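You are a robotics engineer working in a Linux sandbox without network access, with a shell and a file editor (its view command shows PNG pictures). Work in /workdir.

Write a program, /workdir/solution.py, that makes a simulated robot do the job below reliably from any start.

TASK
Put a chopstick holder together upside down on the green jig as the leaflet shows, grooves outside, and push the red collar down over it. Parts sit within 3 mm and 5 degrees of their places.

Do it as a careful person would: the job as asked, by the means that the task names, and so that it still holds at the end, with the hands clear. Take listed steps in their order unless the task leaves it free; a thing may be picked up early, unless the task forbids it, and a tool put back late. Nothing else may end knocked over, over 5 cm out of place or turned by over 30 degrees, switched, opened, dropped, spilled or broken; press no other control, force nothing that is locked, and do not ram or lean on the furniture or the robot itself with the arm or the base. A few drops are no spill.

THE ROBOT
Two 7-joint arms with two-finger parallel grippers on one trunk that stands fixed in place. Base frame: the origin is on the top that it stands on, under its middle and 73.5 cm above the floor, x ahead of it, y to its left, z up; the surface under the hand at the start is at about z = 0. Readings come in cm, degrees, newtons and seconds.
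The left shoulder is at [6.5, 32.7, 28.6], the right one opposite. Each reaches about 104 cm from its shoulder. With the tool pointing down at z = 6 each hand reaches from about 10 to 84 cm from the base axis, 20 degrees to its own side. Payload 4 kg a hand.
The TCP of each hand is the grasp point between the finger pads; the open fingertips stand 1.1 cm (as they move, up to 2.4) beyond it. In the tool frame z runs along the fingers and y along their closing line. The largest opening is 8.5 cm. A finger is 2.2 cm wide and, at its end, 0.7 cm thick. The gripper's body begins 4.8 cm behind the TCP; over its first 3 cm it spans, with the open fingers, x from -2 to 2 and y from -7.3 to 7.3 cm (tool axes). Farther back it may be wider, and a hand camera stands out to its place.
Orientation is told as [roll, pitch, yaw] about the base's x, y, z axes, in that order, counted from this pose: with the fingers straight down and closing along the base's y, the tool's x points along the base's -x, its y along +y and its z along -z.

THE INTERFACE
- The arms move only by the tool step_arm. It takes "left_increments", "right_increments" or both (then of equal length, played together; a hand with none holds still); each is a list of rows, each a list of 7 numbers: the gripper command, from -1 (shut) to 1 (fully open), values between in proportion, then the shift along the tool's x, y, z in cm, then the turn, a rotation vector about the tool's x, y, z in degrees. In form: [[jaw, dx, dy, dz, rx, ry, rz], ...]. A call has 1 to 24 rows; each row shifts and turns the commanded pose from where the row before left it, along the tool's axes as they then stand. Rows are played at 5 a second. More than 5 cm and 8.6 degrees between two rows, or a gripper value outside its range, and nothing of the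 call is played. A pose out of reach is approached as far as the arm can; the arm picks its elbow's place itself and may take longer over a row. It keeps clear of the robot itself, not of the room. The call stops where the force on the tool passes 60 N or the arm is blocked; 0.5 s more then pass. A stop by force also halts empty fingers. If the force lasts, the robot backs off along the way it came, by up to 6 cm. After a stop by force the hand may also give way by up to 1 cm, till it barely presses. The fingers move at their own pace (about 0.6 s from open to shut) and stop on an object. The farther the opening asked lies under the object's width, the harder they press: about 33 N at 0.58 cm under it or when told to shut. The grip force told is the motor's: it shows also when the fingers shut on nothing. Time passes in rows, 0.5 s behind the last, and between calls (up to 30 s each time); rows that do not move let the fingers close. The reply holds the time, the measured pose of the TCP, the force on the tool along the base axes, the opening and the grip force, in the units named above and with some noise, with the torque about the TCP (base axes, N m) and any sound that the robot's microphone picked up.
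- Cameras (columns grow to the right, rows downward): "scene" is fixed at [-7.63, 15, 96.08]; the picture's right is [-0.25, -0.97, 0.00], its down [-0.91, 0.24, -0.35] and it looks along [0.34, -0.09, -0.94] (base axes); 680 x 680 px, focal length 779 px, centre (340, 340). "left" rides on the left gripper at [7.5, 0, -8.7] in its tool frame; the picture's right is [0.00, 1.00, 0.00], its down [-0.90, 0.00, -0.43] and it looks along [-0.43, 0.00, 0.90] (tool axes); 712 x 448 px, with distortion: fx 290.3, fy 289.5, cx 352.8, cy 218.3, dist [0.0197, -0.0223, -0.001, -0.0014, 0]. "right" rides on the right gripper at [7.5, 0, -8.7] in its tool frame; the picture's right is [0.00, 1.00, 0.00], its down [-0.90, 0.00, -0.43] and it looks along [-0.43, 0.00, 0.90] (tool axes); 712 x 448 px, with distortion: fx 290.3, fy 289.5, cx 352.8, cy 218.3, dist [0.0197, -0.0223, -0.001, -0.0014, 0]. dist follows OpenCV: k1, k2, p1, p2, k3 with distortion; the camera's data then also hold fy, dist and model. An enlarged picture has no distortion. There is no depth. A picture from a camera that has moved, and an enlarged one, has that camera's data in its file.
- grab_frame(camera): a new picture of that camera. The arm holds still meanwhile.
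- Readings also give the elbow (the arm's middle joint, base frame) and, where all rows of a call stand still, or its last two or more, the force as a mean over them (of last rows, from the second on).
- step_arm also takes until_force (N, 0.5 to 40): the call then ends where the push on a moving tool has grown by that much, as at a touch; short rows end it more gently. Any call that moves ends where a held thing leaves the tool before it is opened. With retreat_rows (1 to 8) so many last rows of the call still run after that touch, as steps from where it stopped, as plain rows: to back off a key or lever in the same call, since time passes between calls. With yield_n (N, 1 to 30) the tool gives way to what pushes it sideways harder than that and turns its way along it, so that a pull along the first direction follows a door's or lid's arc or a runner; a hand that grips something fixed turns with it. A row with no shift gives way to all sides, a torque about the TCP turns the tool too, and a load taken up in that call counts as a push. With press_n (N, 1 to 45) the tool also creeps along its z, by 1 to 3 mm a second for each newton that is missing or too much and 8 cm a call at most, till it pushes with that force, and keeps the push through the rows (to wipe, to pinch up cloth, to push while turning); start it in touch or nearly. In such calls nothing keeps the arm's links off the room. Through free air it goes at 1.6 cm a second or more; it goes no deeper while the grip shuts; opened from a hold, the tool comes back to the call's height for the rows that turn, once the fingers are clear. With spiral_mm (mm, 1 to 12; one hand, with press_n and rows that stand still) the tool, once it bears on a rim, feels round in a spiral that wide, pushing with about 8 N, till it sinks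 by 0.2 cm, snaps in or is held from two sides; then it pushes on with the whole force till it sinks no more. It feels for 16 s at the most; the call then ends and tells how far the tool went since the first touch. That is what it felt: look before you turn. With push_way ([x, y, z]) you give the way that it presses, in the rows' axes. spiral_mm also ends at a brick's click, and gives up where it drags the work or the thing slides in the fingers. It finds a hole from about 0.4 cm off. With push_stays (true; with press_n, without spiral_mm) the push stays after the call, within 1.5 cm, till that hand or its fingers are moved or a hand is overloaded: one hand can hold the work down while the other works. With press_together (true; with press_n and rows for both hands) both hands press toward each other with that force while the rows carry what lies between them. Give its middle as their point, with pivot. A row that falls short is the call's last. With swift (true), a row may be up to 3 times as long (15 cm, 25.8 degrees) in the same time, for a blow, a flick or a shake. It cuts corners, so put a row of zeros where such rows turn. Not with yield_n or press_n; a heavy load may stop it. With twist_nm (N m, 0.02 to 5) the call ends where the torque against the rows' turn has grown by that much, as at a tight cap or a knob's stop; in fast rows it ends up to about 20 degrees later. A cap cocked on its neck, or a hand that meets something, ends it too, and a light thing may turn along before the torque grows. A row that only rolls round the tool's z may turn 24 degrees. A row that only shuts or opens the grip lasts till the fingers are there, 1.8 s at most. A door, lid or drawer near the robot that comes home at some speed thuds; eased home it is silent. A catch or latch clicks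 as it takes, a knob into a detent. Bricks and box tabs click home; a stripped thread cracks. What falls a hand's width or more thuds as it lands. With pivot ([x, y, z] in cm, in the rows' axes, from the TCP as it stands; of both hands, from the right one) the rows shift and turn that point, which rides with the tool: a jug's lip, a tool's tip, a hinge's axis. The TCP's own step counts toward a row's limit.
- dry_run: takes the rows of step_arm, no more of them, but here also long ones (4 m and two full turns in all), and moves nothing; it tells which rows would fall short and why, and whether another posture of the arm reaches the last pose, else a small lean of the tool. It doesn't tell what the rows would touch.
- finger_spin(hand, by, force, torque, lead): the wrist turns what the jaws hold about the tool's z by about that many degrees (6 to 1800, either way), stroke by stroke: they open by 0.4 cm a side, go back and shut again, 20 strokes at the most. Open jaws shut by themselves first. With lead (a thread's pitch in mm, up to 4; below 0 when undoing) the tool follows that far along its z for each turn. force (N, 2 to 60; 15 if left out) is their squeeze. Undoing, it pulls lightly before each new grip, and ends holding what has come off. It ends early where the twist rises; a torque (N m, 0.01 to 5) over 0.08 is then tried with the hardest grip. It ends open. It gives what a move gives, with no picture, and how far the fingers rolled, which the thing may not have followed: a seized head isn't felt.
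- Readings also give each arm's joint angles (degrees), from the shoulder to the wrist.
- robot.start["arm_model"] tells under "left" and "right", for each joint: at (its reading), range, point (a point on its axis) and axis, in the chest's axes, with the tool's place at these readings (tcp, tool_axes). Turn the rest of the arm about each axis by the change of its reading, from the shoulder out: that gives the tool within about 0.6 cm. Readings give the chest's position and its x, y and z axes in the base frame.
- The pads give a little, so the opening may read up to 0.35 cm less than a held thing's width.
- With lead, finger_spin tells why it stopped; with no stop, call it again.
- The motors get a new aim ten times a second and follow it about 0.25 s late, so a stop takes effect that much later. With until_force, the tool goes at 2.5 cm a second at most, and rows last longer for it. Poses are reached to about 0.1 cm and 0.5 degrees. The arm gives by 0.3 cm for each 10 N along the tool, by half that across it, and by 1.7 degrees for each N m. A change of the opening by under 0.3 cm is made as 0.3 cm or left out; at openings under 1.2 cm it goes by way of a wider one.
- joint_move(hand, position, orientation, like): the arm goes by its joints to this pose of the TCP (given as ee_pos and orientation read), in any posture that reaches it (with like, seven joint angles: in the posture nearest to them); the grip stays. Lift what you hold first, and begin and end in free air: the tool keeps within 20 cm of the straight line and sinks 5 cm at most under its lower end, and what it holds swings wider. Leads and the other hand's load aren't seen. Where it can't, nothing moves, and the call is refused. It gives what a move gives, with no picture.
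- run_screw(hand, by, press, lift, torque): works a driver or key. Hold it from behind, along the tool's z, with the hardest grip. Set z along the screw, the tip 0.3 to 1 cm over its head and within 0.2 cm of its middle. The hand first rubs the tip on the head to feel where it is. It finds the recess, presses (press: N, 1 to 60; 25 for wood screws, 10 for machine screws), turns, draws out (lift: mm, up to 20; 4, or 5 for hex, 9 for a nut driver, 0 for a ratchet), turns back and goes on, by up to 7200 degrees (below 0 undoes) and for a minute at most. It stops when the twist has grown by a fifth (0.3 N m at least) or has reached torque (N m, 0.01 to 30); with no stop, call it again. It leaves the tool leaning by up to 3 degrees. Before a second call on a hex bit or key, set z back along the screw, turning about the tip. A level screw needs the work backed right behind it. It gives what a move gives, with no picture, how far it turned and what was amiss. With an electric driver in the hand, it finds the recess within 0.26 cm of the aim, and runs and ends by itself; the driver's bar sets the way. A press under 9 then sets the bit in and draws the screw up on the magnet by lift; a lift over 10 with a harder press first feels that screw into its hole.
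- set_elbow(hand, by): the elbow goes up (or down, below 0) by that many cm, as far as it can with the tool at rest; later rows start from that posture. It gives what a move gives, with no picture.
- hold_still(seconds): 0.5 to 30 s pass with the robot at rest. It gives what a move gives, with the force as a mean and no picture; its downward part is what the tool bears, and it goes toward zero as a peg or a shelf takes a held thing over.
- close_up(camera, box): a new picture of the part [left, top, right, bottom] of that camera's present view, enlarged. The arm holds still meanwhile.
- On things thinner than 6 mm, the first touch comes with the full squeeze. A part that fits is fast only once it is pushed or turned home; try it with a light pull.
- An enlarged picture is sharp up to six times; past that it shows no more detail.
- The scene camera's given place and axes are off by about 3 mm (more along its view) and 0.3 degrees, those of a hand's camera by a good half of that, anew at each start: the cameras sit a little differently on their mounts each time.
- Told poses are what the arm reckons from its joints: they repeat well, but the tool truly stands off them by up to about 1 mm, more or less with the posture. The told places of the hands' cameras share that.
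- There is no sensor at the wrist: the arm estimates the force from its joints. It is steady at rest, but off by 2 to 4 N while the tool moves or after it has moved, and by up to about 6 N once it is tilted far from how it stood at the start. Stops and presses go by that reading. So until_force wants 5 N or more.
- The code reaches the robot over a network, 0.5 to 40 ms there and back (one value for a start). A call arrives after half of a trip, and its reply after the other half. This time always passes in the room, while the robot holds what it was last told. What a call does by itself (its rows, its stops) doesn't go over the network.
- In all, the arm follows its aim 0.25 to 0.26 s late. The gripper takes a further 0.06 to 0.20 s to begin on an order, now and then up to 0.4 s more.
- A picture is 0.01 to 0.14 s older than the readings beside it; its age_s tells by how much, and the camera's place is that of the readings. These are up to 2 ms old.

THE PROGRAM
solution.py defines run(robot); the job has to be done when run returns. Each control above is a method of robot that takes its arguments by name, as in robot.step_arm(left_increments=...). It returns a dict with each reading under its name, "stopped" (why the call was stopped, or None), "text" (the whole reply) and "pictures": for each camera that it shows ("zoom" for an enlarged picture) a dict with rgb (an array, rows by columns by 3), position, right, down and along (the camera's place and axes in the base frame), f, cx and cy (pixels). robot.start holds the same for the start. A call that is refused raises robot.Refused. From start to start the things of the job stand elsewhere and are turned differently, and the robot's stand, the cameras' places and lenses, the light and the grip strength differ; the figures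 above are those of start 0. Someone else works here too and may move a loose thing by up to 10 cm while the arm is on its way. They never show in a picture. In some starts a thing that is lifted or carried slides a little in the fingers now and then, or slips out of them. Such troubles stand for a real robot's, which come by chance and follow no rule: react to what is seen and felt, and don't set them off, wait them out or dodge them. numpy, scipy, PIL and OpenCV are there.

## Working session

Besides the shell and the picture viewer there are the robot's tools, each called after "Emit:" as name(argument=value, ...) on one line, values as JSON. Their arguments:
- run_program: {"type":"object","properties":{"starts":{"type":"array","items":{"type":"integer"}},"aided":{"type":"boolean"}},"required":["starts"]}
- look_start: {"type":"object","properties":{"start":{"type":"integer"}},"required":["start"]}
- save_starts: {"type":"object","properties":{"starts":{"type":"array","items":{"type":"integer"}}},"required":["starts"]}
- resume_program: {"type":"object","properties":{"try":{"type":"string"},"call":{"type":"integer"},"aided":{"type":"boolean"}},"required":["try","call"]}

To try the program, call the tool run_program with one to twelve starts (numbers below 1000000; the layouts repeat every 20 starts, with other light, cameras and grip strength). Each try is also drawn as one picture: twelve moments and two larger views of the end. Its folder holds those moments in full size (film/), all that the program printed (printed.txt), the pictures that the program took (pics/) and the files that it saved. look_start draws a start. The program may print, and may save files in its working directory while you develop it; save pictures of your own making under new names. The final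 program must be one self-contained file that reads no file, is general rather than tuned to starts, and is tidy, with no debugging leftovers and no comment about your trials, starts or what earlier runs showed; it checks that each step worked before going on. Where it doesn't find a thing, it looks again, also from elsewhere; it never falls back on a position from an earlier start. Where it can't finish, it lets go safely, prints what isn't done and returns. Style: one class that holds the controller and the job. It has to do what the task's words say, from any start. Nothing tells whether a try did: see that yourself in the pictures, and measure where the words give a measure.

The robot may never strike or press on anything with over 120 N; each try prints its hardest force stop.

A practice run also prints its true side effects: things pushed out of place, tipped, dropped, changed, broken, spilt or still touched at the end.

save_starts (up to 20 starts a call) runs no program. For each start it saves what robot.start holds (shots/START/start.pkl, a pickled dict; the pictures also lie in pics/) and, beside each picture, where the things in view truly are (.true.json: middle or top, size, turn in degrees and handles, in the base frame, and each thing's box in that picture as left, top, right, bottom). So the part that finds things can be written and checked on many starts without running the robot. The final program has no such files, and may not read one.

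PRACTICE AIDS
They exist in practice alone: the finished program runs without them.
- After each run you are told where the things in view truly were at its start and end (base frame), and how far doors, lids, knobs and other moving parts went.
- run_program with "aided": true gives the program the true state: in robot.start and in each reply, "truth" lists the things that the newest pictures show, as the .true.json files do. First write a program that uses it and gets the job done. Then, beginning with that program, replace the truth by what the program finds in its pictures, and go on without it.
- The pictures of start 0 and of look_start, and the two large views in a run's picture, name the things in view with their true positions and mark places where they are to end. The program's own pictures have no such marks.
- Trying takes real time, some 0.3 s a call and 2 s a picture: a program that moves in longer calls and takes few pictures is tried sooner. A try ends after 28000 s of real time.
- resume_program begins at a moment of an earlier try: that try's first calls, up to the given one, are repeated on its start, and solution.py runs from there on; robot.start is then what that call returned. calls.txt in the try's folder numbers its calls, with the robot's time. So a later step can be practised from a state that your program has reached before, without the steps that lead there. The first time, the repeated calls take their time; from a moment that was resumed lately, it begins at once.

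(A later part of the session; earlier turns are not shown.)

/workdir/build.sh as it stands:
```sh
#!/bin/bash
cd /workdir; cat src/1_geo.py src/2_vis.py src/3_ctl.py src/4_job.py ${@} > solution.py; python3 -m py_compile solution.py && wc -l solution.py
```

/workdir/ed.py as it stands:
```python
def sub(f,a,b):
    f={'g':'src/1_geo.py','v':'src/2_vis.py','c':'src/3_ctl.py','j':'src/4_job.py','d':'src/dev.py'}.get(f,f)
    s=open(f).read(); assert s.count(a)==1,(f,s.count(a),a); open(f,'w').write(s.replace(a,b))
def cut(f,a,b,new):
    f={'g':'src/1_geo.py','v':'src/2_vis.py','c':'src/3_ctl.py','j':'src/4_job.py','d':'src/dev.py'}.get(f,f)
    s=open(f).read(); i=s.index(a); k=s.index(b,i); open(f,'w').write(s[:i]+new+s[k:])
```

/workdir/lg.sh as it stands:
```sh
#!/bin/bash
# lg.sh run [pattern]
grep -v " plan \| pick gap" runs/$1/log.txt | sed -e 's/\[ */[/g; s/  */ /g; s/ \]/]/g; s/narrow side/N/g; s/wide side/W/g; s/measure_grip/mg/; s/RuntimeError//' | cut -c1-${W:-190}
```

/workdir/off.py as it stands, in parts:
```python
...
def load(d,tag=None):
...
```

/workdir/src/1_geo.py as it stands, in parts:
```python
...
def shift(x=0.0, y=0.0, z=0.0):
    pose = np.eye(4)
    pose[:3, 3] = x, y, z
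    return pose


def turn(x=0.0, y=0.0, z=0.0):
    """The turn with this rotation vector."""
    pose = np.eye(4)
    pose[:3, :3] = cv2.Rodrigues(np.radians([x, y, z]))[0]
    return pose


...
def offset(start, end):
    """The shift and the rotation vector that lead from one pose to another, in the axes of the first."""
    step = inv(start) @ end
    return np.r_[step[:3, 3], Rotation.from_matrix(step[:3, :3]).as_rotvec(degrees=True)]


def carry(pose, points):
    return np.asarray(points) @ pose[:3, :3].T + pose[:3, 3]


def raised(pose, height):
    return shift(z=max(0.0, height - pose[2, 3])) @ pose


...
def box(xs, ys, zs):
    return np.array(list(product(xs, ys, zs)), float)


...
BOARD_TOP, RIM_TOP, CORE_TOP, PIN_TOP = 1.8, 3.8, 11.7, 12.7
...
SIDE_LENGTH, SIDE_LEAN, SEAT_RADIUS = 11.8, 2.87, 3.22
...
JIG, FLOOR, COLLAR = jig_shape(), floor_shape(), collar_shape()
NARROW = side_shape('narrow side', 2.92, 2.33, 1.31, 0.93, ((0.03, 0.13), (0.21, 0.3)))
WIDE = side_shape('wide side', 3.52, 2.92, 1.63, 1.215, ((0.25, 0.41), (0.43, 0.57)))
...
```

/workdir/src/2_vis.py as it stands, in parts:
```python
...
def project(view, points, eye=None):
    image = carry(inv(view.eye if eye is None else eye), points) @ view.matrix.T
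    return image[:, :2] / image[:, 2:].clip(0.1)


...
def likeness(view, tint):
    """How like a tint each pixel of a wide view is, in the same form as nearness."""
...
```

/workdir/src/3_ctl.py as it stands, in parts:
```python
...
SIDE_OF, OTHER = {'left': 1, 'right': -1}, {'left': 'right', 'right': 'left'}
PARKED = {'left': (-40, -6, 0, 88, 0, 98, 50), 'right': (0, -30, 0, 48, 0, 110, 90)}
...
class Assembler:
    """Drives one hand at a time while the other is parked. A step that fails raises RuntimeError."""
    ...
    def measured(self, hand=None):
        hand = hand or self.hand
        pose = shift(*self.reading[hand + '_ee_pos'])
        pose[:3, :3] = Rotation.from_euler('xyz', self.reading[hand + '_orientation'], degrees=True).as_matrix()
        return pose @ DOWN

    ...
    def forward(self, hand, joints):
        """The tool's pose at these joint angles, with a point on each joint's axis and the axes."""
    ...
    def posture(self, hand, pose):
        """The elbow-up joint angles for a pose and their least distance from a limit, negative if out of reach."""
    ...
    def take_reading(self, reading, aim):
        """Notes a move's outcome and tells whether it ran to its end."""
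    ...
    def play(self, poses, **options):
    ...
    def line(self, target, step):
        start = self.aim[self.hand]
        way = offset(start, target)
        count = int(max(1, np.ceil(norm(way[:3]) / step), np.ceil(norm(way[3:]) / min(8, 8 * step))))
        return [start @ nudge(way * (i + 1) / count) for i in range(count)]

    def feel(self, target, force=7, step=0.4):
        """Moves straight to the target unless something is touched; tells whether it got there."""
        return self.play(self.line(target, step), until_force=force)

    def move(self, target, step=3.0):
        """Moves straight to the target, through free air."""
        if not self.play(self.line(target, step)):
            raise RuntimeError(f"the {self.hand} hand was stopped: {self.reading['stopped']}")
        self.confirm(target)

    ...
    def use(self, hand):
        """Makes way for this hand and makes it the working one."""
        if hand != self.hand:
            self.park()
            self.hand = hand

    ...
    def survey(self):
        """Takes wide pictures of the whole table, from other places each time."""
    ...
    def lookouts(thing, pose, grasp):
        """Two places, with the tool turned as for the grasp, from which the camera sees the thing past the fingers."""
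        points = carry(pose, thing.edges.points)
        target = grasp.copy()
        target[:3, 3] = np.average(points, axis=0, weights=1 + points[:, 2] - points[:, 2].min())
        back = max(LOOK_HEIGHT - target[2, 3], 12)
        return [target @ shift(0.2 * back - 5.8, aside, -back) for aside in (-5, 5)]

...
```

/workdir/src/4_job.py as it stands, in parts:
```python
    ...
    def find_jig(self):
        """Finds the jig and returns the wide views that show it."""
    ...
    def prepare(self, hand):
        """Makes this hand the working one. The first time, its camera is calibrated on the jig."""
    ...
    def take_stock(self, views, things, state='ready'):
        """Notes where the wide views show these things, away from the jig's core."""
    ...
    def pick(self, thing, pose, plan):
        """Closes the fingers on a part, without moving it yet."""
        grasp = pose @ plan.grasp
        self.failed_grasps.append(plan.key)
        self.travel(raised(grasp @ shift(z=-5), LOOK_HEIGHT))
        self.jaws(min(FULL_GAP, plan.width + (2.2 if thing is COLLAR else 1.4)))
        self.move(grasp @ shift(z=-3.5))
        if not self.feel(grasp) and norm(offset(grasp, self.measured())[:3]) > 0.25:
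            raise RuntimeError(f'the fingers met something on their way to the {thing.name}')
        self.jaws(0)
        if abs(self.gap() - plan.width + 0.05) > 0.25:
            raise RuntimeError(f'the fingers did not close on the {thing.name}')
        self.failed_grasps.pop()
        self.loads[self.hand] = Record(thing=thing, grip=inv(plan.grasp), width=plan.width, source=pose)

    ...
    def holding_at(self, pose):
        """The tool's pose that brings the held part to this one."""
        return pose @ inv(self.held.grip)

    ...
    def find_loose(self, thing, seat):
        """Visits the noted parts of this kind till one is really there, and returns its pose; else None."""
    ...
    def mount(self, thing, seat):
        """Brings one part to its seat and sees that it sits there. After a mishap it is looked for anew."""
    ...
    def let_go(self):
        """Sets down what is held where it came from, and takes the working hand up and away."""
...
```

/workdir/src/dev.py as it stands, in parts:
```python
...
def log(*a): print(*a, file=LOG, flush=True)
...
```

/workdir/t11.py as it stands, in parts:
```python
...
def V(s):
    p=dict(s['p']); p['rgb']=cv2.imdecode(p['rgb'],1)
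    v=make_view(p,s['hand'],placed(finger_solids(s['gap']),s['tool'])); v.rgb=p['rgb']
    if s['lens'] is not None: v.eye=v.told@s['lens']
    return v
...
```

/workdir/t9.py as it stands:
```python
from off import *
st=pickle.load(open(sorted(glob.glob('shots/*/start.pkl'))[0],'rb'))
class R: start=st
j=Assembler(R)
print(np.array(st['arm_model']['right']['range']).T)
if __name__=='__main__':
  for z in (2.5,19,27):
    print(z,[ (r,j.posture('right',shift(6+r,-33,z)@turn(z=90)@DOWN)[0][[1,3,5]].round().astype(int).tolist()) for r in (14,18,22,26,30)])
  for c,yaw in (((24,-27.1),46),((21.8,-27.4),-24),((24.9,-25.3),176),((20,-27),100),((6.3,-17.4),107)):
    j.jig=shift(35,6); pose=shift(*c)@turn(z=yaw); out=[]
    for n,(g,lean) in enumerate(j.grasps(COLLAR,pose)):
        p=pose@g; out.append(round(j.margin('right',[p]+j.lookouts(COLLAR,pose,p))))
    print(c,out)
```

View /workdir/v/a.png

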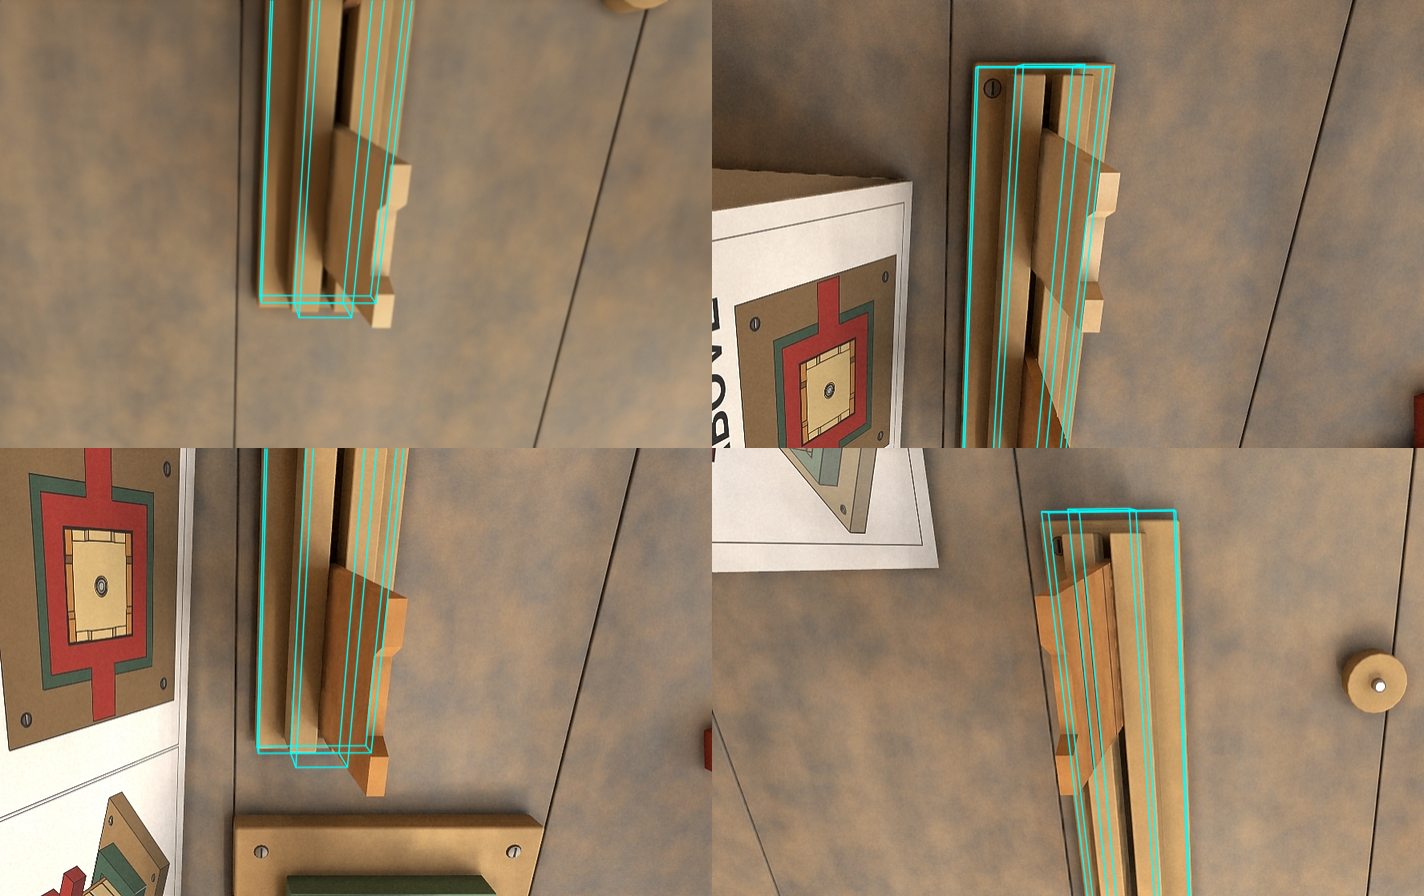

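```bash
cd /workdir
cat > src/dev_falls.py <<'E'

def fall(self, pose, rng):
    """emulates a slip at a random moment of the carry"""
    start = self.aim[self.hand]; hand = self.hand
    a, b = raised(start, 27), raised(self.holding_at(pose), 27)
    self.move(shift(z=3) @ start, 1)
    path = self.line(a, 3)
    qa, qb = self.posture(hand, a)[0], self.posture(hand, b)[0]
    n = int(max(abs(qb - qa).max() / 6, norm((b - a)[:3, 3]) / 3)) + 1
    up = len(path)
    across = [self.forward(hand, qa + (qb - qa) * (i + 1) / n)[0] for i in range(n)]
    down = [shift(z=-3 * (i + 1)) @ b for i in range(2)]
    path += across + down
    u = rng.uniform()
    k = int(rng.integers(0, up + 1)) if u < 0.35 else int(rng.integers(up, up + n)) if u < 0.9 else len(path) - int(rng.integers(0, 3))
    path = path[:k] + (path[k:k + 4] + [path[-1]] * 4)[:4]
    self.loads[hand] = None
    if k > 18: self.play(path[:k - 4]); path, k = path[k - 4:], 4
    P = [self.aim[hand]] + path
    rows = [[-1.0 if i < k - 1 else -0.65, *offset(p, q).tolist()] for i, (p, q) in enumerate(zip(P, P[1:]))]
    self.take_reading(self.robot.step_arm(**{hand + '_increments': rows}), P[-1]); self.opening[hand] = 1.5
    self.robot.hold_still(seconds=1.5)
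    log('DROP', path[max(k - 1, 0)][:3, 3] - self.jig[:3, 3], round(u, 2))
E
cat > src/dev_fallset.py <<'E'

def _work(self):
    rng = np.random.default_rng(int(self.robot.start['pictures']['scene']['rgb'].sum()))
    side_seat = shift(SEAT_RADIUS, 0, BOARD_TOP) @ turn(y=-SIDE_LEAN)
    self.use('right'); self.take_stock(self.find_jig(), [FLOOR, NARROW, WIDE, COLLAR])
    pickle.dump([(p.thing.name, p.pose, p.merit) for p in self.loose], open('stock.pkl', 'wb'))
    self.mount(FLOOR, shift(z=CORE_TOP))
    for thing, angles in (NARROW, (90, -90)), (WIDE, (180, 0)):
        for angle in angles:
            try:
                seat = turn(z=angle) @ side_seat
                pose = self.find_loose(thing, seat)
                if pose is None: continue
                plan = self.plan(thing, pose, seat); self.prepare(plan.hand); self.pick(thing, pose, plan)
                fall(self, self.jig @ seat @ shift(1.2, 0, 3.8), rng)
            except (RuntimeError, self.robot.Refused): self.let_go()
        self.surveys = int(rng.integers(3)); self.survey()
Assembler.work = _work
E
python3 - <<'E'
from ed import *
sub('j',"""        self.move(grasp @ shift(z=-3.5))
        if not self.feel(grasp) and norm(offset(grasp, self.measured())[:3]) > 0.25:""","""        if self.feel(grasp @ shift(z=-3.5), 10, 1):
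            self.feel(grasp)
        if norm(offset(grasp, self.measured())[:3]) > 0.25:""")
E
./build.sh src/dev.py src/dev_falls.py src/dev_fallset.py
```

```text
1205 solution.py
```

Emit:
run_program(starts=[0,1,2,3,4,5,7,10], aided=true)

```text
start 0: the program ran to its end; ended at 481 s after 231 calls; force stops 0; side effects: none; picture: runs/018_start0/film.png
truly, at the start (base frame, cm): wide side middle [34.0, 18.0, 7.1], turned -90.0 degrees; narrow side middle [34.0, 28.5, 7.1], turned -90.0 degrees; wide side middle [34.0, -16.0, 7.1], turned -90.0 degrees; narrow side middle [34.0, -26.5, 7.1], turned -90.0 degrees; square floor middle [22.0, 20.0, 1.9], turned -70.0 degrees; red collar middle [6.5, -13.1, 0.8], turned 19.0 degrees; leaflet middle [50.4, -6.7, 13.3], turned -93.0 degrees; g clamp middle [59.0, 48.0, 1.3], turned -70.0 degrees
truly, at the end (base frame, cm): wide side middle [34.1, 11.6, 5.8], turned -90.0 degrees; narrow side middle [34.0, 28.5, 7.1], turned -90.0 degrees; wide side middle [29.0, -14.7, 3.2], turned 88.0 degrees; narrow side middle [34.0, -36.1, 3.3], turned 90.0 degrees; square floor middle [30.0, 0.9, 12.0], turned 180.0 degrees; red collar middle [6.5, -13.1, 0.8], turned 19.0 degrees; leaflet middle [50.4, -6.7, 13.3], turned -93.0 degrees
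[]

start 1: the program ran to its end; ended at 443 s after 210 calls; force stops 0; side effects: none; picture: runs/018_start1/film.png
truly, at the start (base frame, cm): wide side middle [39.0, 13.0, 7.1], turned -90.0 degrees; narrow side middle [39.0, 23.5, 7.1], turned -90.0 degrees; wide side middle [39.0, -21.0, 7.1], turned -90.0 degrees; narrow side middle [39.0, -31.5, 7.1], turned -90.0 degrees; square floor middle [27.0, 15.0, 1.9], turned -70.0 degrees; red collar middle [16.6, -14.1, 0.8], turned -38.0 degrees; leaflet middle [59.0, -11.7, 13.3], turned -86.0 degrees; g clamp middle [64.0, 43.0, 1.3], turned -70.0 degrees
truly, at the end (base frame, cm): wide side middle [25.6, 7.1, 0.3], turned -82.0 degrees; narrow side middle [39.0, 23.3, 7.1], turned -90.0 degrees; wide side middle [45.4, -12.7, 1.3], turned -9.0 degrees; narrow side middle [39.0, -31.5, 7.1], turned -90.0 degrees; square floor middle [35.0, -3.9, 12.0], turned -179.0 degrees; red collar middle [16.6, -14.1, 0.8], turned -38.0 degrees; leaflet middle [59.0, -11.7, 13.3], turned -86.0 degrees
[]

start 2: the program ran to its end; ended at 199 s after 102 calls; force stops 0; side effects: none; picture: runs/018_start2/film.png
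truly, at the start (base frame, cm): wide side middle [34.0, 38.0, 7.1], turned -90.0 degrees; narrow side middle [34.0, 48.5, 7.1], turned -90.0 degrees; wide side middle [34.0, 4.0, 7.1], turned -90.0 degrees; narrow side middle [34.0, -6.5, 7.1], turned -90.0 degrees; square floor middle [22.0, 40.0, 1.9], turned -70.0 degrees; red collar middle [12.5, -0.8, 0.8], turned 103.0 degrees; leaflet middle [56.8, 27.9, 13.3], turned -95.0 degrees; glue bottle middle [60.0, -23.0, 8.8], turned -105.0 degrees; g clamp middle [59.0, 68.0, 1.3], turned -70.0 degrees
truly, at the end (base frame, cm): wide side middle [34.0, 38.0, 7.1], turned -90.0 degrees; narrow side middle [34.0, 48.5, 7.1], turned -90.0 degrees; wide side middle [34.0, 4.0, 7.1], turned -90.0 degrees; narrow side middle [34.0, -6.5, 7.1], turned -90.0 degrees; square floor middle [30.0, 20.9, 12.0], turned -179.0 degrees; red collar middle [12.5, -0.8, 0.8], turned 103.0 degrees; leaflet middle [56.8, 27.9, 13.3], turned -95.0 degrees
EXC
['right hand did not reach its pose', 'right hand did not reach its pose', 'right hand did not reach its pose', 'it found no way there; nothing mov', 'it found no way there; nothing mov', 'it found no way there; nothing mov', 'it found no way there; nothing mov', 'it found no way there; nothing mov', 'it found no way there; nothing mov']

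start 3: the program ran to its end; ended at 466 s after 209 calls; force stops 0; side effects: none; picture: runs/018_start3/film.png
truly, at the start (base frame, cm): wide side middle [34.0, 18.0, 7.1], turned -90.0 degrees; narrow side middle [34.0, 28.5, 7.1], turned -90.0 degrees; wide side middle [34.0, -16.0, 7.1], turned -90.0 degrees; narrow side middle [34.0, -26.5, 7.1], turned -90.0 degrees; square floor middle [22.0, 20.0, 1.9], turned -70.0 degrees; red collar middle [18.8, -16.9, 0.8], turned -16.0 degrees; leaflet middle [52.9, -10.3, 13.3], turned -89.0 degrees
truly, at the end (base frame, cm): wide side middle [33.2, 2.5, 9.7], turned 102.0 degrees; narrow side middle [34.0, 28.2, 7.1], turned -90.0 degrees; wide side middle [33.2, -11.5, 3.7], turned -146.0 degrees; narrow side middle [34.0, -26.6, 7.1], turned -90.0 degrees; square floor middle [30.0, 0.9, 12.0], turned -65.0 degrees; red collar middle [18.8, -16.9, 0.8], turned -16.0 degrees; leaflet middle [52.9, -10.3, 13.3], turned -89.0 degrees
[]

start 4: the program ran to its end; ended at 447 s after 206 calls; force stops 0; side effects: none; picture: runs/018_start4/film.png
truly, at the start (base frame, cm): wide side middle [39.0, 28.0, 7.1], turned -90.0 degrees; narrow side middle [39.0, 38.5, 7.1], turned -90.0 degrees; wide side middle [39.0, -6.0, 7.1], turned -90.0 degrees; narrow side middle [39.0, -16.5, 7.1], turned -90.0 degrees; square floor middle [27.0, 30.0, 1.9], turned -70.0 degrees; red collar middle [25.0, -20.8, 0.8], turned -81.0 degrees; leaflet middle [61.3, 12.8, 13.3], turned -87.0 degrees
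truly, at the end (base frame, cm): wide side middle [44.7, 28.0, 2.3], turned -87.0 degrees; narrow side middle [39.0, 38.5, 7.1], turned -90.0 degrees; wide side middle [39.0, 1.5, 5.9], turned -90.0 degrees; narrow side middle [46.7, -8.0, 1.0], turned 86.0 degrees; square floor middle [35.1, 11.0, 12.0], turned -180.0 degrees; red collar middle [25.0, -20.8, 0.8], turned -81.0 degrees
[]

start 5: the program ran to its end; ended at 488 s after 217 calls; force stops 0; side effects: none; picture: runs/018_start5/film.png
truly, at the start (base frame, cm): wide side middle [34.0, 18.0, 7.1], turned -90.0 degrees; narrow side middle [34.0, 28.5, 7.1], turned -90.0 degrees; wide side middle [34.0, -16.0, 7.1], turned -90.0 degrees; narrow side middle [34.0, -26.5, 7.1], turned -90.0 degrees; square floor middle [22.0, 20.0, 1.9], turned -70.0 degrees; red collar middle [6.3, -17.4, 0.8], turned 107.0 degrees; leaflet middle [55.1, 4.7, 13.3], turned -105.0 degrees
truly, at the end (base frame, cm): wide side middle [34.5, 10.1, 5.9], turned 179.0 degrees; narrow side middle [34.0, 28.1, 7.1], turned -90.0 degrees; wide side middle [26.7, -9.4, 5.1], turned 89.0 degrees; narrow side middle [34.0, -26.5, 7.1], turned -90.0 degrees; square floor middle [30.0, 1.1, 12.0], turned 180.0 degrees; red collar middle [6.3, -17.4, 0.8], turned 107.0 degrees; leaflet middle [55.1, 4.7, 13.3], turned -105.0 degrees
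[]

start 7: the program ran to its end; ended at 455 s after 209 calls; force stops 0; side effects: none; picture: runs/018_start7/film.png
truly, at the start (base frame, cm): wide side middle [39.0, 18.0, 7.1], turned -90.0 degrees; narrow side middle [39.0, 28.5, 7.1], turned -90.0 degrees; wide side middle [39.0, -16.0, 7.1], turned -90.0 degrees; narrow side middle [39.0, -26.5, 7.1], turned -90.0 degrees; square floor middle [27.0, 20.0, 1.9], turned -70.0 degrees; red collar middle [19.2, -16.7, 0.8], turned 73.0 degrees; leaflet middle [60.5, 3.7, 13.3], turned -79.0 degrees
truly, at the end (base frame, cm): wide side middle [39.0, 14.1, 4.7], turned -90.0 degrees; narrow side middle [39.0, 28.5, 7.1], turned -90.0 degrees; wide side middle [30.9, -9.0, 5.2], turned 91.0 degrees; narrow side middle [39.0, -26.5, 7.1], turned -90.0 degrees; square floor middle [35.0, 1.0, 12.0], turned 180.0 degrees; red collar middle [19.2, -16.7, 0.8], turned 73.0 degrees; leaflet middle [60.5, 3.7, 13.3], turned -79.0 degrees
[]

start 10: the program ran to its end; ended at 449 s after 214 calls; force stops 0; side effects: none; picture: runs/018_start10/film.png
truly, at the start (base frame, cm): wide side middle [39.0, 33.0, 7.1], turned -90.0 degrees; narrow side middle [39.0, 43.5, 7.1], turned -90.0 degrees; wide side middle [39.0, -1.0, 7.1], turned -90.0 degrees; narrow side middle [39.0, -11.5, 7.1], turned -90.0 degrees; square floor middle [27.0, 35.0, 1.9], turned -70.0 degrees; red collar middle [21.4, -7.8, 0.8], turned 118.0 degrees; leaflet middle [56.8, 25.8, 13.3], turned -94.0 degrees
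truly, at the end (base frame, cm): wide side middle [37.2, 32.9, 8.7], turned -90.0 degrees; narrow side middle [39.0, 43.5, 7.1], turned -90.0 degrees; wide side middle [47.0, -1.5, 0.9], turned -99.0 degrees; narrow side middle [35.0, 12.9, 9.7], turned 2.0 degrees; square floor middle [35.0, 16.0, 12.0], turned -178.0 degrees; red collar middle [21.4, -7.8, 0.8], turned 118.0 degrees; leaflet middle [56.8, 25.8, 13.3], turned -94.0 degrees
[]
```

```bash
cd /workdir && W=170 ./lg.sh 018_start2 | head -24; grep -n "" runs/018_start2/calls.txt | sed -n '78,92p' | cut -c1-260; for s in 0 1 3 4 5 7 10; do echo $s $(grep DROP runs/018_start$s/log.txt | sed 's/DROP//; s/  */ /g'); done
```

```text
28 63s v8-8 l take_stock ()fl[22 40 2]0.63 fl[35 -10 2]0.39 fl[23 15 2]0.34 na[34 49 7]0.63 na[34 -7 7]0.62 na[55 -45 7]0.41 na[47 -47 7]0.38 wi[34 4 7]0.67 wi[34 38 7]0.
54 141s v12-14 r examine floor 0.72 [-0.01 0.07 -0.05 -0.02 0.16 -0.27] None TRUE [-7.91 19.01 1.9] y-70.0 t0 err [-0.1 0.04 -0.12]
67 171s v14-15 r mg 0.74 moved 0.42 total [-0.04 -0.08 -0.15 -0.81 -6.34 -0.04] TRUE [-0.01 0.01 14.8] y180.0 t4 err [-0.1 0.04 0.29]
70 173s v15-16 r mg 0.89 moved 0.61 total [-0.14 -0.08 0.16 0.27 0.12 0.11] TRUE [0.09 -0.09 14.7] y180.0 t10 err [-0.02 0.06 -0.03]
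73 175s v16-17 r mg 0.85 moved 0.28 total [-0.38 -0.07 0.24 -0.27 -0.53 0.23] TRUE [-0.01 -0.09 14.8] y180.0 t0 err [-0.11 0.04 -0.05]
 !! 79 182.3 mount/inspect/travel ('the right hand did not reach its pose')
 !! 82 185.3 mount/inspect/travel ('the right hand did not reach its pose')
 !! 85 189.9 mount/inspect/travel ('the right hand did not reach its pose')
 !! 88 191.8 mount/inspect/travel Refused('it found no way there; nothing moved')
 !! 91 193.4 mount/inspect/travel Refused('it found no way there; nothing moved')
 !! 94 194.8 mount/inspect/travel Refused('it found no way there; nothing moved')
 !! 97 196.3 mount/inspect/travel Refused('it found no way there; nothing moved')
 !! 100 197.7 mount/inspect/travel Refused('it found no way there; nothing moved')
 !! 102 199.2 mount (Refused('it found no way there; nothing moved'))
Traceback (most recent call last):
 File "solution.py", line 1161, in run
 try: j.work()
 ~~~~~~^^
 File "solution.py", line 1194, in _work
 self.mount(FLOOR, shift(z=CORE_TOP))
 ~~~~~~~~~~^^^^^^^^^^^^^^^^^^^^^^^^^^
 File "solution.py", line 1118, in g
 try: r = f(self, *a, **k)
 ~^^^^^^^^^^^^^^^
78:78 181.0 s step_arm
79:79 182.3 s step_arm
80:80 183.4 s step_arm
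81:81 184.5 s step_arm
82:82 185.3 s step_arm
83:83 186.2 s step_arm
84:84 186.9 s step_arm
85:85 189.9 s step_arm
86:86 190.8 s step_arm
87:87 191.8 s step_arm
88:88 192.7 s step_arm
89:89 193.4 s step_arm
90:90 194.1 s step_arm
91:91 194.8 s step_arm
92:92 195.6 s step_arm
0 [-0.93 -4.26 27.59] 0.89 [ 4.02 17.73 21.64] 0.01
1 [ 4.01 -17.79 27. ] 0.19 [ 5.01 11.25 27.25] 0.75
3 [ 3.22 -13.92 27.35] 0.63 [ 4.03 0.73 27.07] 0.44
4 [ 4.62 -16.05 28.18] 0.83 [ 3.47 -13.69 27.08] 0.52 [ 4. 17.83 18.92] 0.19
5 [-2.24 -1.75 27.36] 0.53 [ 5.18 8.91 27.25] 0.4
7 [-3.62 -0.79 21. ] 0.95 [ 3.97 17.85 24.29] 0.01
10 [-0.85 -3.61 27. ] 0.99 [ 4.01 -16.17 18.92] 0.28 [ 3.94 17.77 24.3 ] 0.06
```

```bash
cd /workdir && for s in 0 1 5; do W=150 ./lg.sh 018_start$s | grep "take_stock\|examine\|DROP"; done; grep take_stock runs/018_start0/log.txt
```

```text
28 60s v8-8 l take_stock ()fl[22 20 2]0.54 fl[35 32 2]0.38 fl[23 7 2]0.35 na[34 28 7]0.47 na[34 -26 7]0.44 wi[34 18 7]0.59 wi[34 -16 7]0.47 co[7 -13 1
52 147s v12-14 r examine floor 0.72 [0.01 -0.21 0.06 0.49 -2.35 0.3] None TRUE [-7.99 18.99 1.9] y-70.0 t0 err [-0.03 0.03 -0.06]
124 263s v25-27 l examine N 0.94 [-0.13 -0.04 -0. -1.96 -0.73 -178.39] (0.01, 0.17) TRUE [4.14 27.38 7.1] y-90.0 t0 err [-0.15 0. -0.07]
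144 304s v27-29 r examine N 0.86 [0.22 0.1 -0.01 -0.36 -0.19 3.32] (0.1, 0.02) TRUE [4.01 -27.51 7.1] y-90.0 t0 err [-0.05 -0.02 -0.09]
187 392s v37-39 l examine W 0.81 [-0.29 -0.04 0.05 -0.08 -0.76 -177.52] (0.02, 0.11) TRUE [4.14 -17.12 7.1] y-90.0 t0 err [-0.11 0.09 -0.06]
DROP [-0.93 -4.26 27.59] 0.89
203 423s v39-41 l examine W 0.74 [-0.58 -0.06 0.09 2.03 0.66 179.9] (0.02, 0.11) TRUE [4.14 16.88 7.1] y-90.0 t0 err [-0.22 0.07 -0.04]
DROP [4.02 17.73 21.64] 0.01
28 58s v8-8 l take_stock ()fl[27 15 2]0.84 fl[38 26 1]0.43 fl[28 -10 2]0.39 fl[28 2 2]0.39 fl[38 -34 2]0.35 fl[41 2 2]0.34 fl[38 -18 2]0.34 na[39 23 7
52 144s v12-14 r examine floor 0.73 [0.22 0.02 -0.27 0.23 -1.03 0.08] None TRUE [-8.02 18.97 1.9] y-70.0 t0 err [0.01 0.08 -0.17]
102 237s v22-24 l examine N 0.89 [0.12 0.07 -0.25 1.83 -0.17 -179.41] (0.01, 0.13) TRUE [3.98 27.55 7.1] y-90.0 t0 err [0.01 -0.04 -0.09]
122 284s v24-26 r examine N 0.86 [-0.14 -0.06 -0.01 -0.46 -0.48 -179.66] (0.02, 0.23) TRUE [3.98 -27.53 7.1] y-90.0 t0 err [-0. 0.02 -0.07]
158 345s v31-33 l examine W 0.89 [-0.08 -0.06 -0.09 -0.18 0.45 179.62] (0.02, 0.12) TRUE [3.98 -16.95 7.1] y-90.0 t0 err [0.03 -0.02 -0.09]
DROP [4.01 -17.79 27.] 0.19
173 365s v33-35 l examine W 0.84 [0.06 0.12 -0.27 -0.91 -0.25 179.89] (0.02, 0.1) TRUE [3.98 17.05 7.1] y-90.0 t0 err [0.01 -0.01 -0.13]
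DROP [5.01 11.25 27.25] 0.75
28 59s v8-8 l take_stock ()fl[22 20 2]0.73 fl[24 -4 2]0.42 fl[33 32 2]0.39 fl[24 7 2]0.39 fl[35 -29 2]0.37 na[34 -26 7]0.66 na[34 29 7]0.58 na[33 -23 
52 141s v12-14 r examine floor 0.69 [-0.11 -0.16 -0.33 -0.33 -0.55 -0.] None TRUE [-8.01 19.03 1.9] y-70.0 t0 err [-0.01 0.01 -0.1]
99 232s v21-23 l examine N 0.82 [-0.03 0.02 -0.31 -1.41 0.69 -179.67] (0.01, 0.14) TRUE [4.05 27.37 7.1] y-90.0 t0 err [-0.04 0.05 -0.08]
119 279s v23-25 r examine N 0.84 [-0.19 -0.26 -0.18 -1.9 -0.25 -179.51] (0.02, 0.16) TRUE [3.99 -27.47 7.1] y-90.0 t0 err [-0.08 -0.01 -0.09]
164 378s v33-35 l examine W 0.8 [-0.09 -0.16 -0.24 1.47 0.55 179.61] (0.03, 0.11) TRUE [4.05 -17.13 7.1] y-90.0 t0 err [-0.04 0.11 -0.12]
DROP [-2.24 -1.75 27.36] 0.53
180 409s v35-37 l examine W 0.81 [-0.01 0.02 -0.38 -1.16 0.45 -179.04] (0.02, 0.11) TRUE [4.05 16.87 7.1] y-90.0 t0 err [-0.05 0.08 -0.14]
DROP [5.18 8.91 27.25] 0.4
28 60s v8-8 l take_stock ()fl[22 20  2]0.54 fl[35 32  2]0.38 fl[23  7  2]0.35 na[34 28  7]0.47 na[ 34 -26   7]0.44 wi[34 18  7]0.59 wi[ 34 -16   7]0.47 co[  7 -13   1]0.70
```

View /workdir/runs/018_start2/film.png

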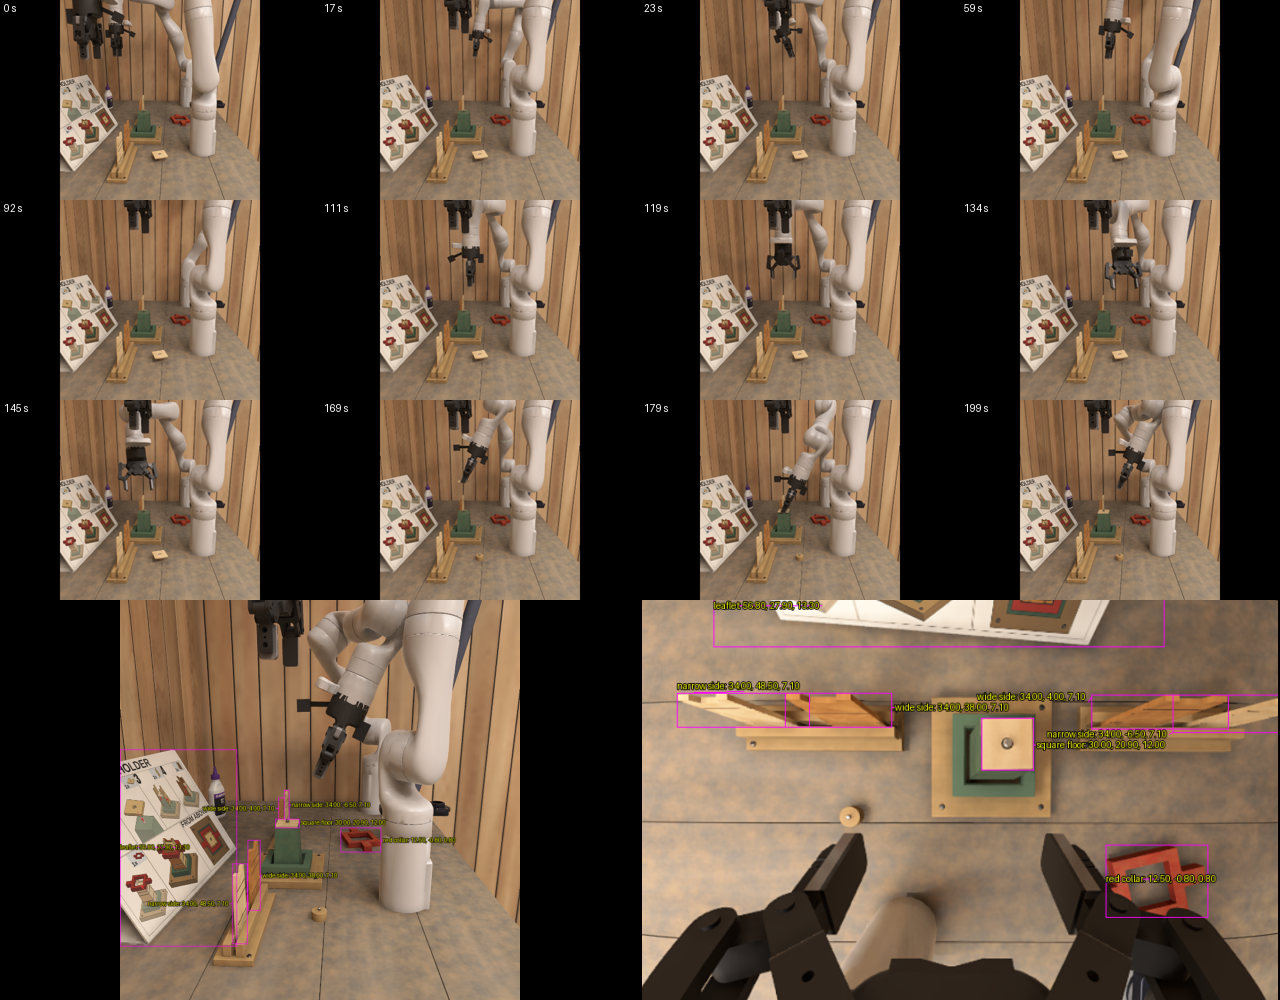

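```bash
cd /workdir && ls runs/018_start0/film | head -20; python3 - <<'E'
import cv2,numpy as np,pickle
from t11 import *
ims=[]
for s in (0,1,3,4,5,7,10):
    S=pickle.load(open(f'runs/018_start{s}/views.pkl','rb')); J=S[-1]['jig'][:3,3]
    best=None
    for x in S[-8:]:
        v=V(x); P=project(v,box((-14,17),(-24,24),(0,))+J)
        if (P>0).all() and (P<(712,330)).all():
            d=-abs(v.eye[1,3]-J[1])-.5*abs(v.eye[0,3]-J[0]+10)
            if best is None or d>best[0]: best=(d,v,P)
    _,v,P=best; c=P.mean(0).astype(int); x0,y0=max(0,c[0]-175),max(0,c[1]-105)
    im=cv2.resize(v.rgb[y0:y0+210,x0:x0+350,::-1],(700,420),interpolation=cv2.INTER_CUBIC); cv2.putText(im,str(s),(5,25),0,.8,(255,255,255),2); ims.append(im)
ims.append(ims[0]*0)
cv2.imwrite('v/a.png',cv2.resize(np.vstack([np.hstack(ims[i:i+2]) for i in range(0,8,2)]),None,fx=.85,fy=.85,interpolation=cv2.INTER_AREA))
E
```

```text
00_0s.png
01_18s.png
02_57s.png
03_103s.png
04_124s.png
05_177s.png
06_209s.png
07_252s.png
08_311s.png
09_348s.png
10_419s.png
11_481s.png
```

View /workdir/v/a.png

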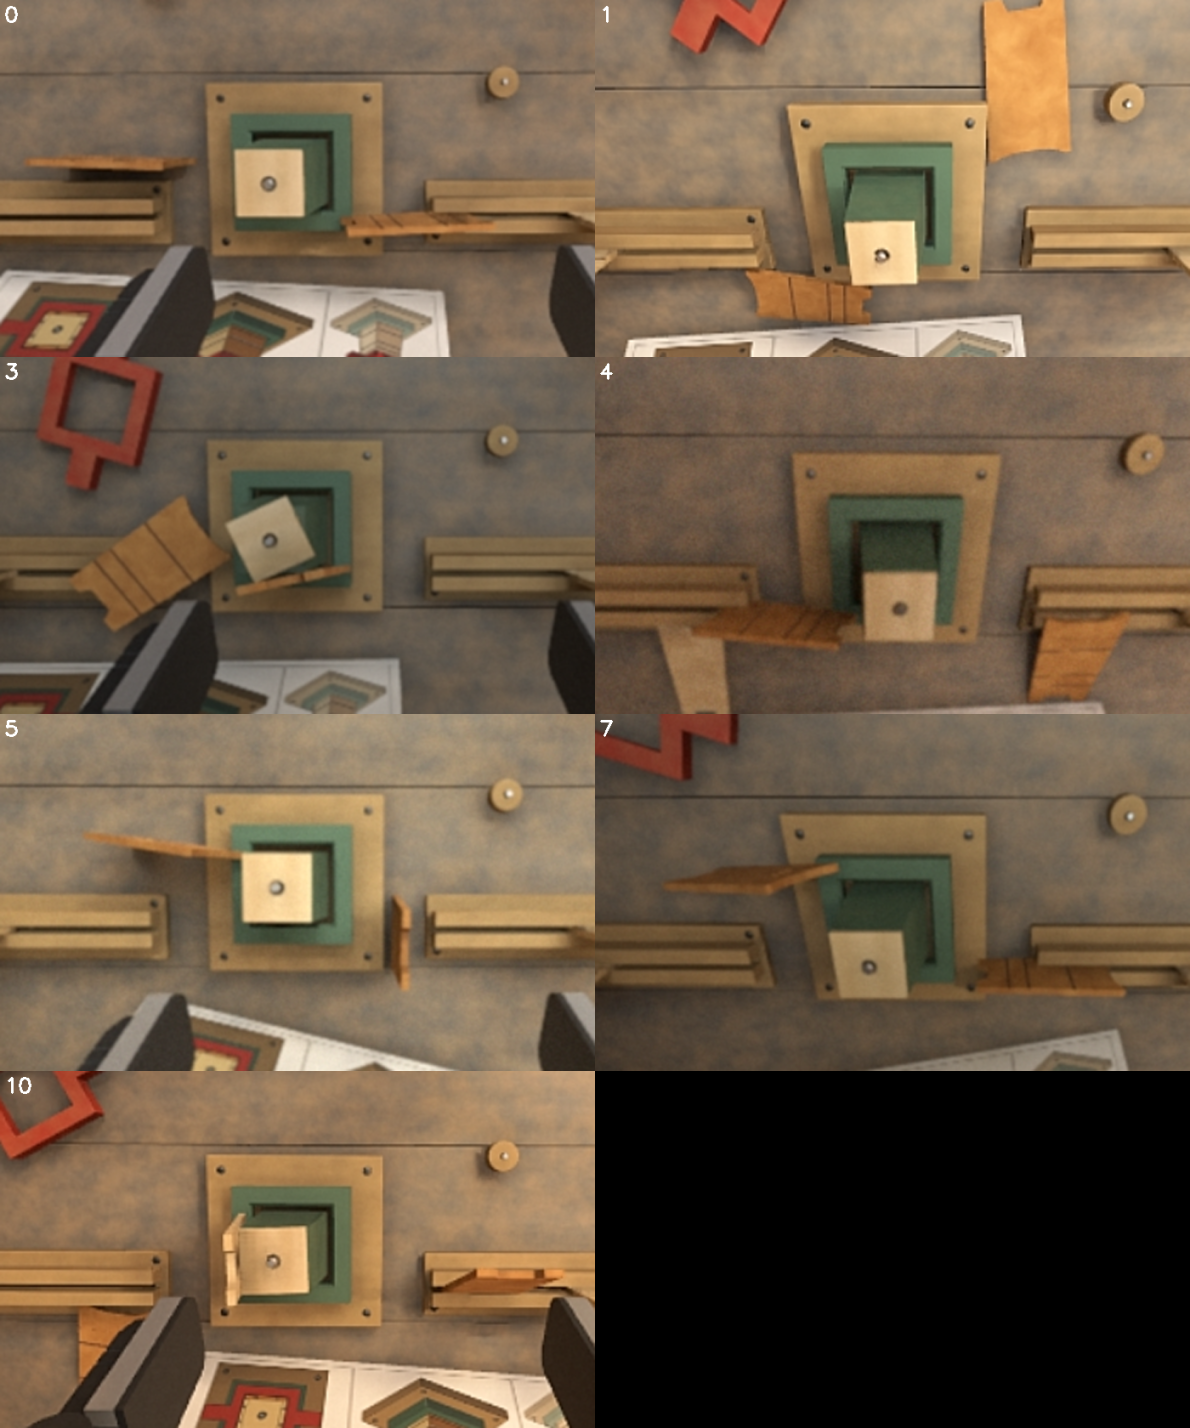

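```bash
cd /workdir && grep " plan " runs/018_start2/log.txt; grep " plan .*floor" runs/01[34]_start{42,50,54}/log.txt | cut -c1-100; cat > t15.py <<'E'
from t9 import *
from t11 import *
def spine(hand,q):
    tool,pts,ax=j.forward(hand,np.array(q,float))
    line=np.r_[[pts[0]*(1,1,0)],pts[1:],[carry(tool,[0,0,-8])]]
    return np.vstack([np.linspace(a,b,8) for a,b in zip(line,line[1:])]),line
for h in PARKED: print(h,spine(h,PARKED[h])[1].round(0).tolist())
from scipy.spatial.distance import cdist
def dist(hand,pose):
    q,m=j.posture(hand,pose); return cdist(spine(hand,q)[0],spine(OTHER[hand],PARKED[OTHER[hand]])[0]).min().round(1)
if __name__=='__main__':
  S=pickle.load(open('runs/018_start2/views.pkl','rb'))
  print([(s['tag'][:4],float(dist(s['hand'],s['tool']))) for s in S[8:]])
  j.jig=S[-1]['jig']; tool=S[-1]['tool']; print(tool, j.posture('right',tool))
  pose=j.jig@shift(z=CORE_TOP); g=shift(z=-3)@tool
  for l in j.lookouts(FLOOR,pose,g): print(l[:3,3],dist('right',l),dist('right',raised(l,25)),j.posture('right',l))
  for d in sorted(glob.glob('runs/018_start*')):
    S=pickle.load(open(d+'/views.pkl','rb')); print(d,sorted((float(dist(s['hand'],s['tool'])),s['tag'][:4],s['hand'][0]) for s in S[8:])[:3])
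E
python3 t15.py
```

```text
28 63s v8-8 l plan ('floor', 'right', 26) 5.8
54 141s v14-14 r plan ('floor', 'right', 26) 7.1
runs/013_start42/log.txt:28 70s v8-8 l plan ('floor', 'right', 27) 5.9
runs/013_start42/log.txt:54 138s v14-14 r plan ('floor', 'right', 27) 6.7
runs/014_start50/log.txt:28 70s v8-8 l plan ('floor', 'right', 19) 9.6
runs/014_start50/log.txt:54 139s v14-14 r plan ('floor', 'right', 19) 10.6
runs/014_start54/log.txt:28 69s v8-8 l plan ('floor', 'right', 5) 13.2
runs/014_start54/log.txt:52 144s v14-14 r plan ('floor', 'right', 5) 14.2
[[-175. -126. -175.    2. -175. -117. -175.]
 [ 175.  126.  175.  145.  175.  117.  175.]]
left [[6.0, 33.0, 0.0], [6.0, 33.0, 29.0], [4.0, 32.0, 50.0], [2.0, 31.0, 70.0], [19.0, 43.0, 73.0], [27.0, 50.0, 75.0], [27.0, 50.0, 58.0], [27.0, 50.0, 52.0]]
right [[6.0, -33.0, 0.0], [6.0, -34.0, 29.0], [-5.0, -34.0, 47.0], [-15.0, -34.0, 65.0], [-9.0, -33.0, 85.0], [-5.0, -33.0, 95.0], [8.0, -33.0, 85.0], [13.0, -33.0, 81.0]]
[('prep', 26.0), ('prep', 24.4), ('prep', 29.6), ('prep', 30.1), ('exam', 17.1), ('exam', 25.3), ('meas', 17.0), ('meas', 15.3), ('meas', 17.1)]
[[ 0.91 -0.    0.41 29.18]
 [ 0.   -1.   -0.01 20.88]
 [ 0.41  0.01 -0.91 16.56]
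 [ 0.    0.    0.    1.  ]] (array([ 78.78,  41.16,   0.  ,  78.21,  27.77,  59.21, -92.89]), np.float64(56.21355838014233))
[21.93 26.06 21.58] 8.5 8.5 (array([ 86.64,  43.97,   0.  ,  62.68,  25.04,  73.81, -93.81]), np.float64(40.6806028362941))
[21.92 16.06 21.65] 17.2 17.0 (array([ 85.97,  30.9 ,   0.  ,  87.11,  27.03,  63.34, -98.55]), np.float64(52.899918485524125))
runs/018_start0 [(16.6, 'exam', 'r'), (22.1, 'exam', 'r'), (26.9, 'exam', 'l')]
runs/018_start1 [(24.0, 'exam', 'r'), (29.1, 'exam', 'r'), (32.3, 'exam', 'l')]
runs/018_start10 [(20.0, 'insp', 'r'), (21.6, 'exam', 'r'), (26.8, 'insp', 'r')]
runs/018_start2 [(15.3, 'meas', 'r'), (17.0, 'meas', 'r'), (17.1, 'exam', 'r')]
runs/018_start3 [(16.7, 'exam', 'r'), (22.2, 'exam', 'r'), (27.0, 'exam', 'l')]
runs/018_start4 [(21.5, 'exam', 'r'), (27.7, 'insp', 'r'), (28.6, 'exam', 'r')]
runs/018_start5 [(16.7, 'exam', 'r'), (22.1, 'exam', 'r'), (26.7, 'exam', 'l')]
runs/018_start7 [(20.6, 'exam', 'r'), (26.9, 'exam', 'r'), (34.7, 'exam', 'l')]
```

```bash
cd /workdir && cat > t16.py <<'E'
from t11 import *
ims=[]
for s,i in ((0,-7),(4,-7),(10,-7),(4,-2)):
    S=pickle.load(open(f'runs/018_start{s}/views.pkl','rb')); v=V(S[i])
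    a=np.nan_to_num(likeness(v,NARROW.tint)[0]); b=np.nan_to_num(likeness(v,WIDE.tint)[0])
    ims+=[np.ascontiguousarray(v.rgb[:260,:,::-1]),np.uint8(255*np.dstack([b*0,a,b]))[:260]]
cv2.imwrite('v/a.png',np.vstack([np.hstack(ims[i:i+2]) for i in range(0,8,2)]))
E
python3 t16.py
```

```text
(no output)
```

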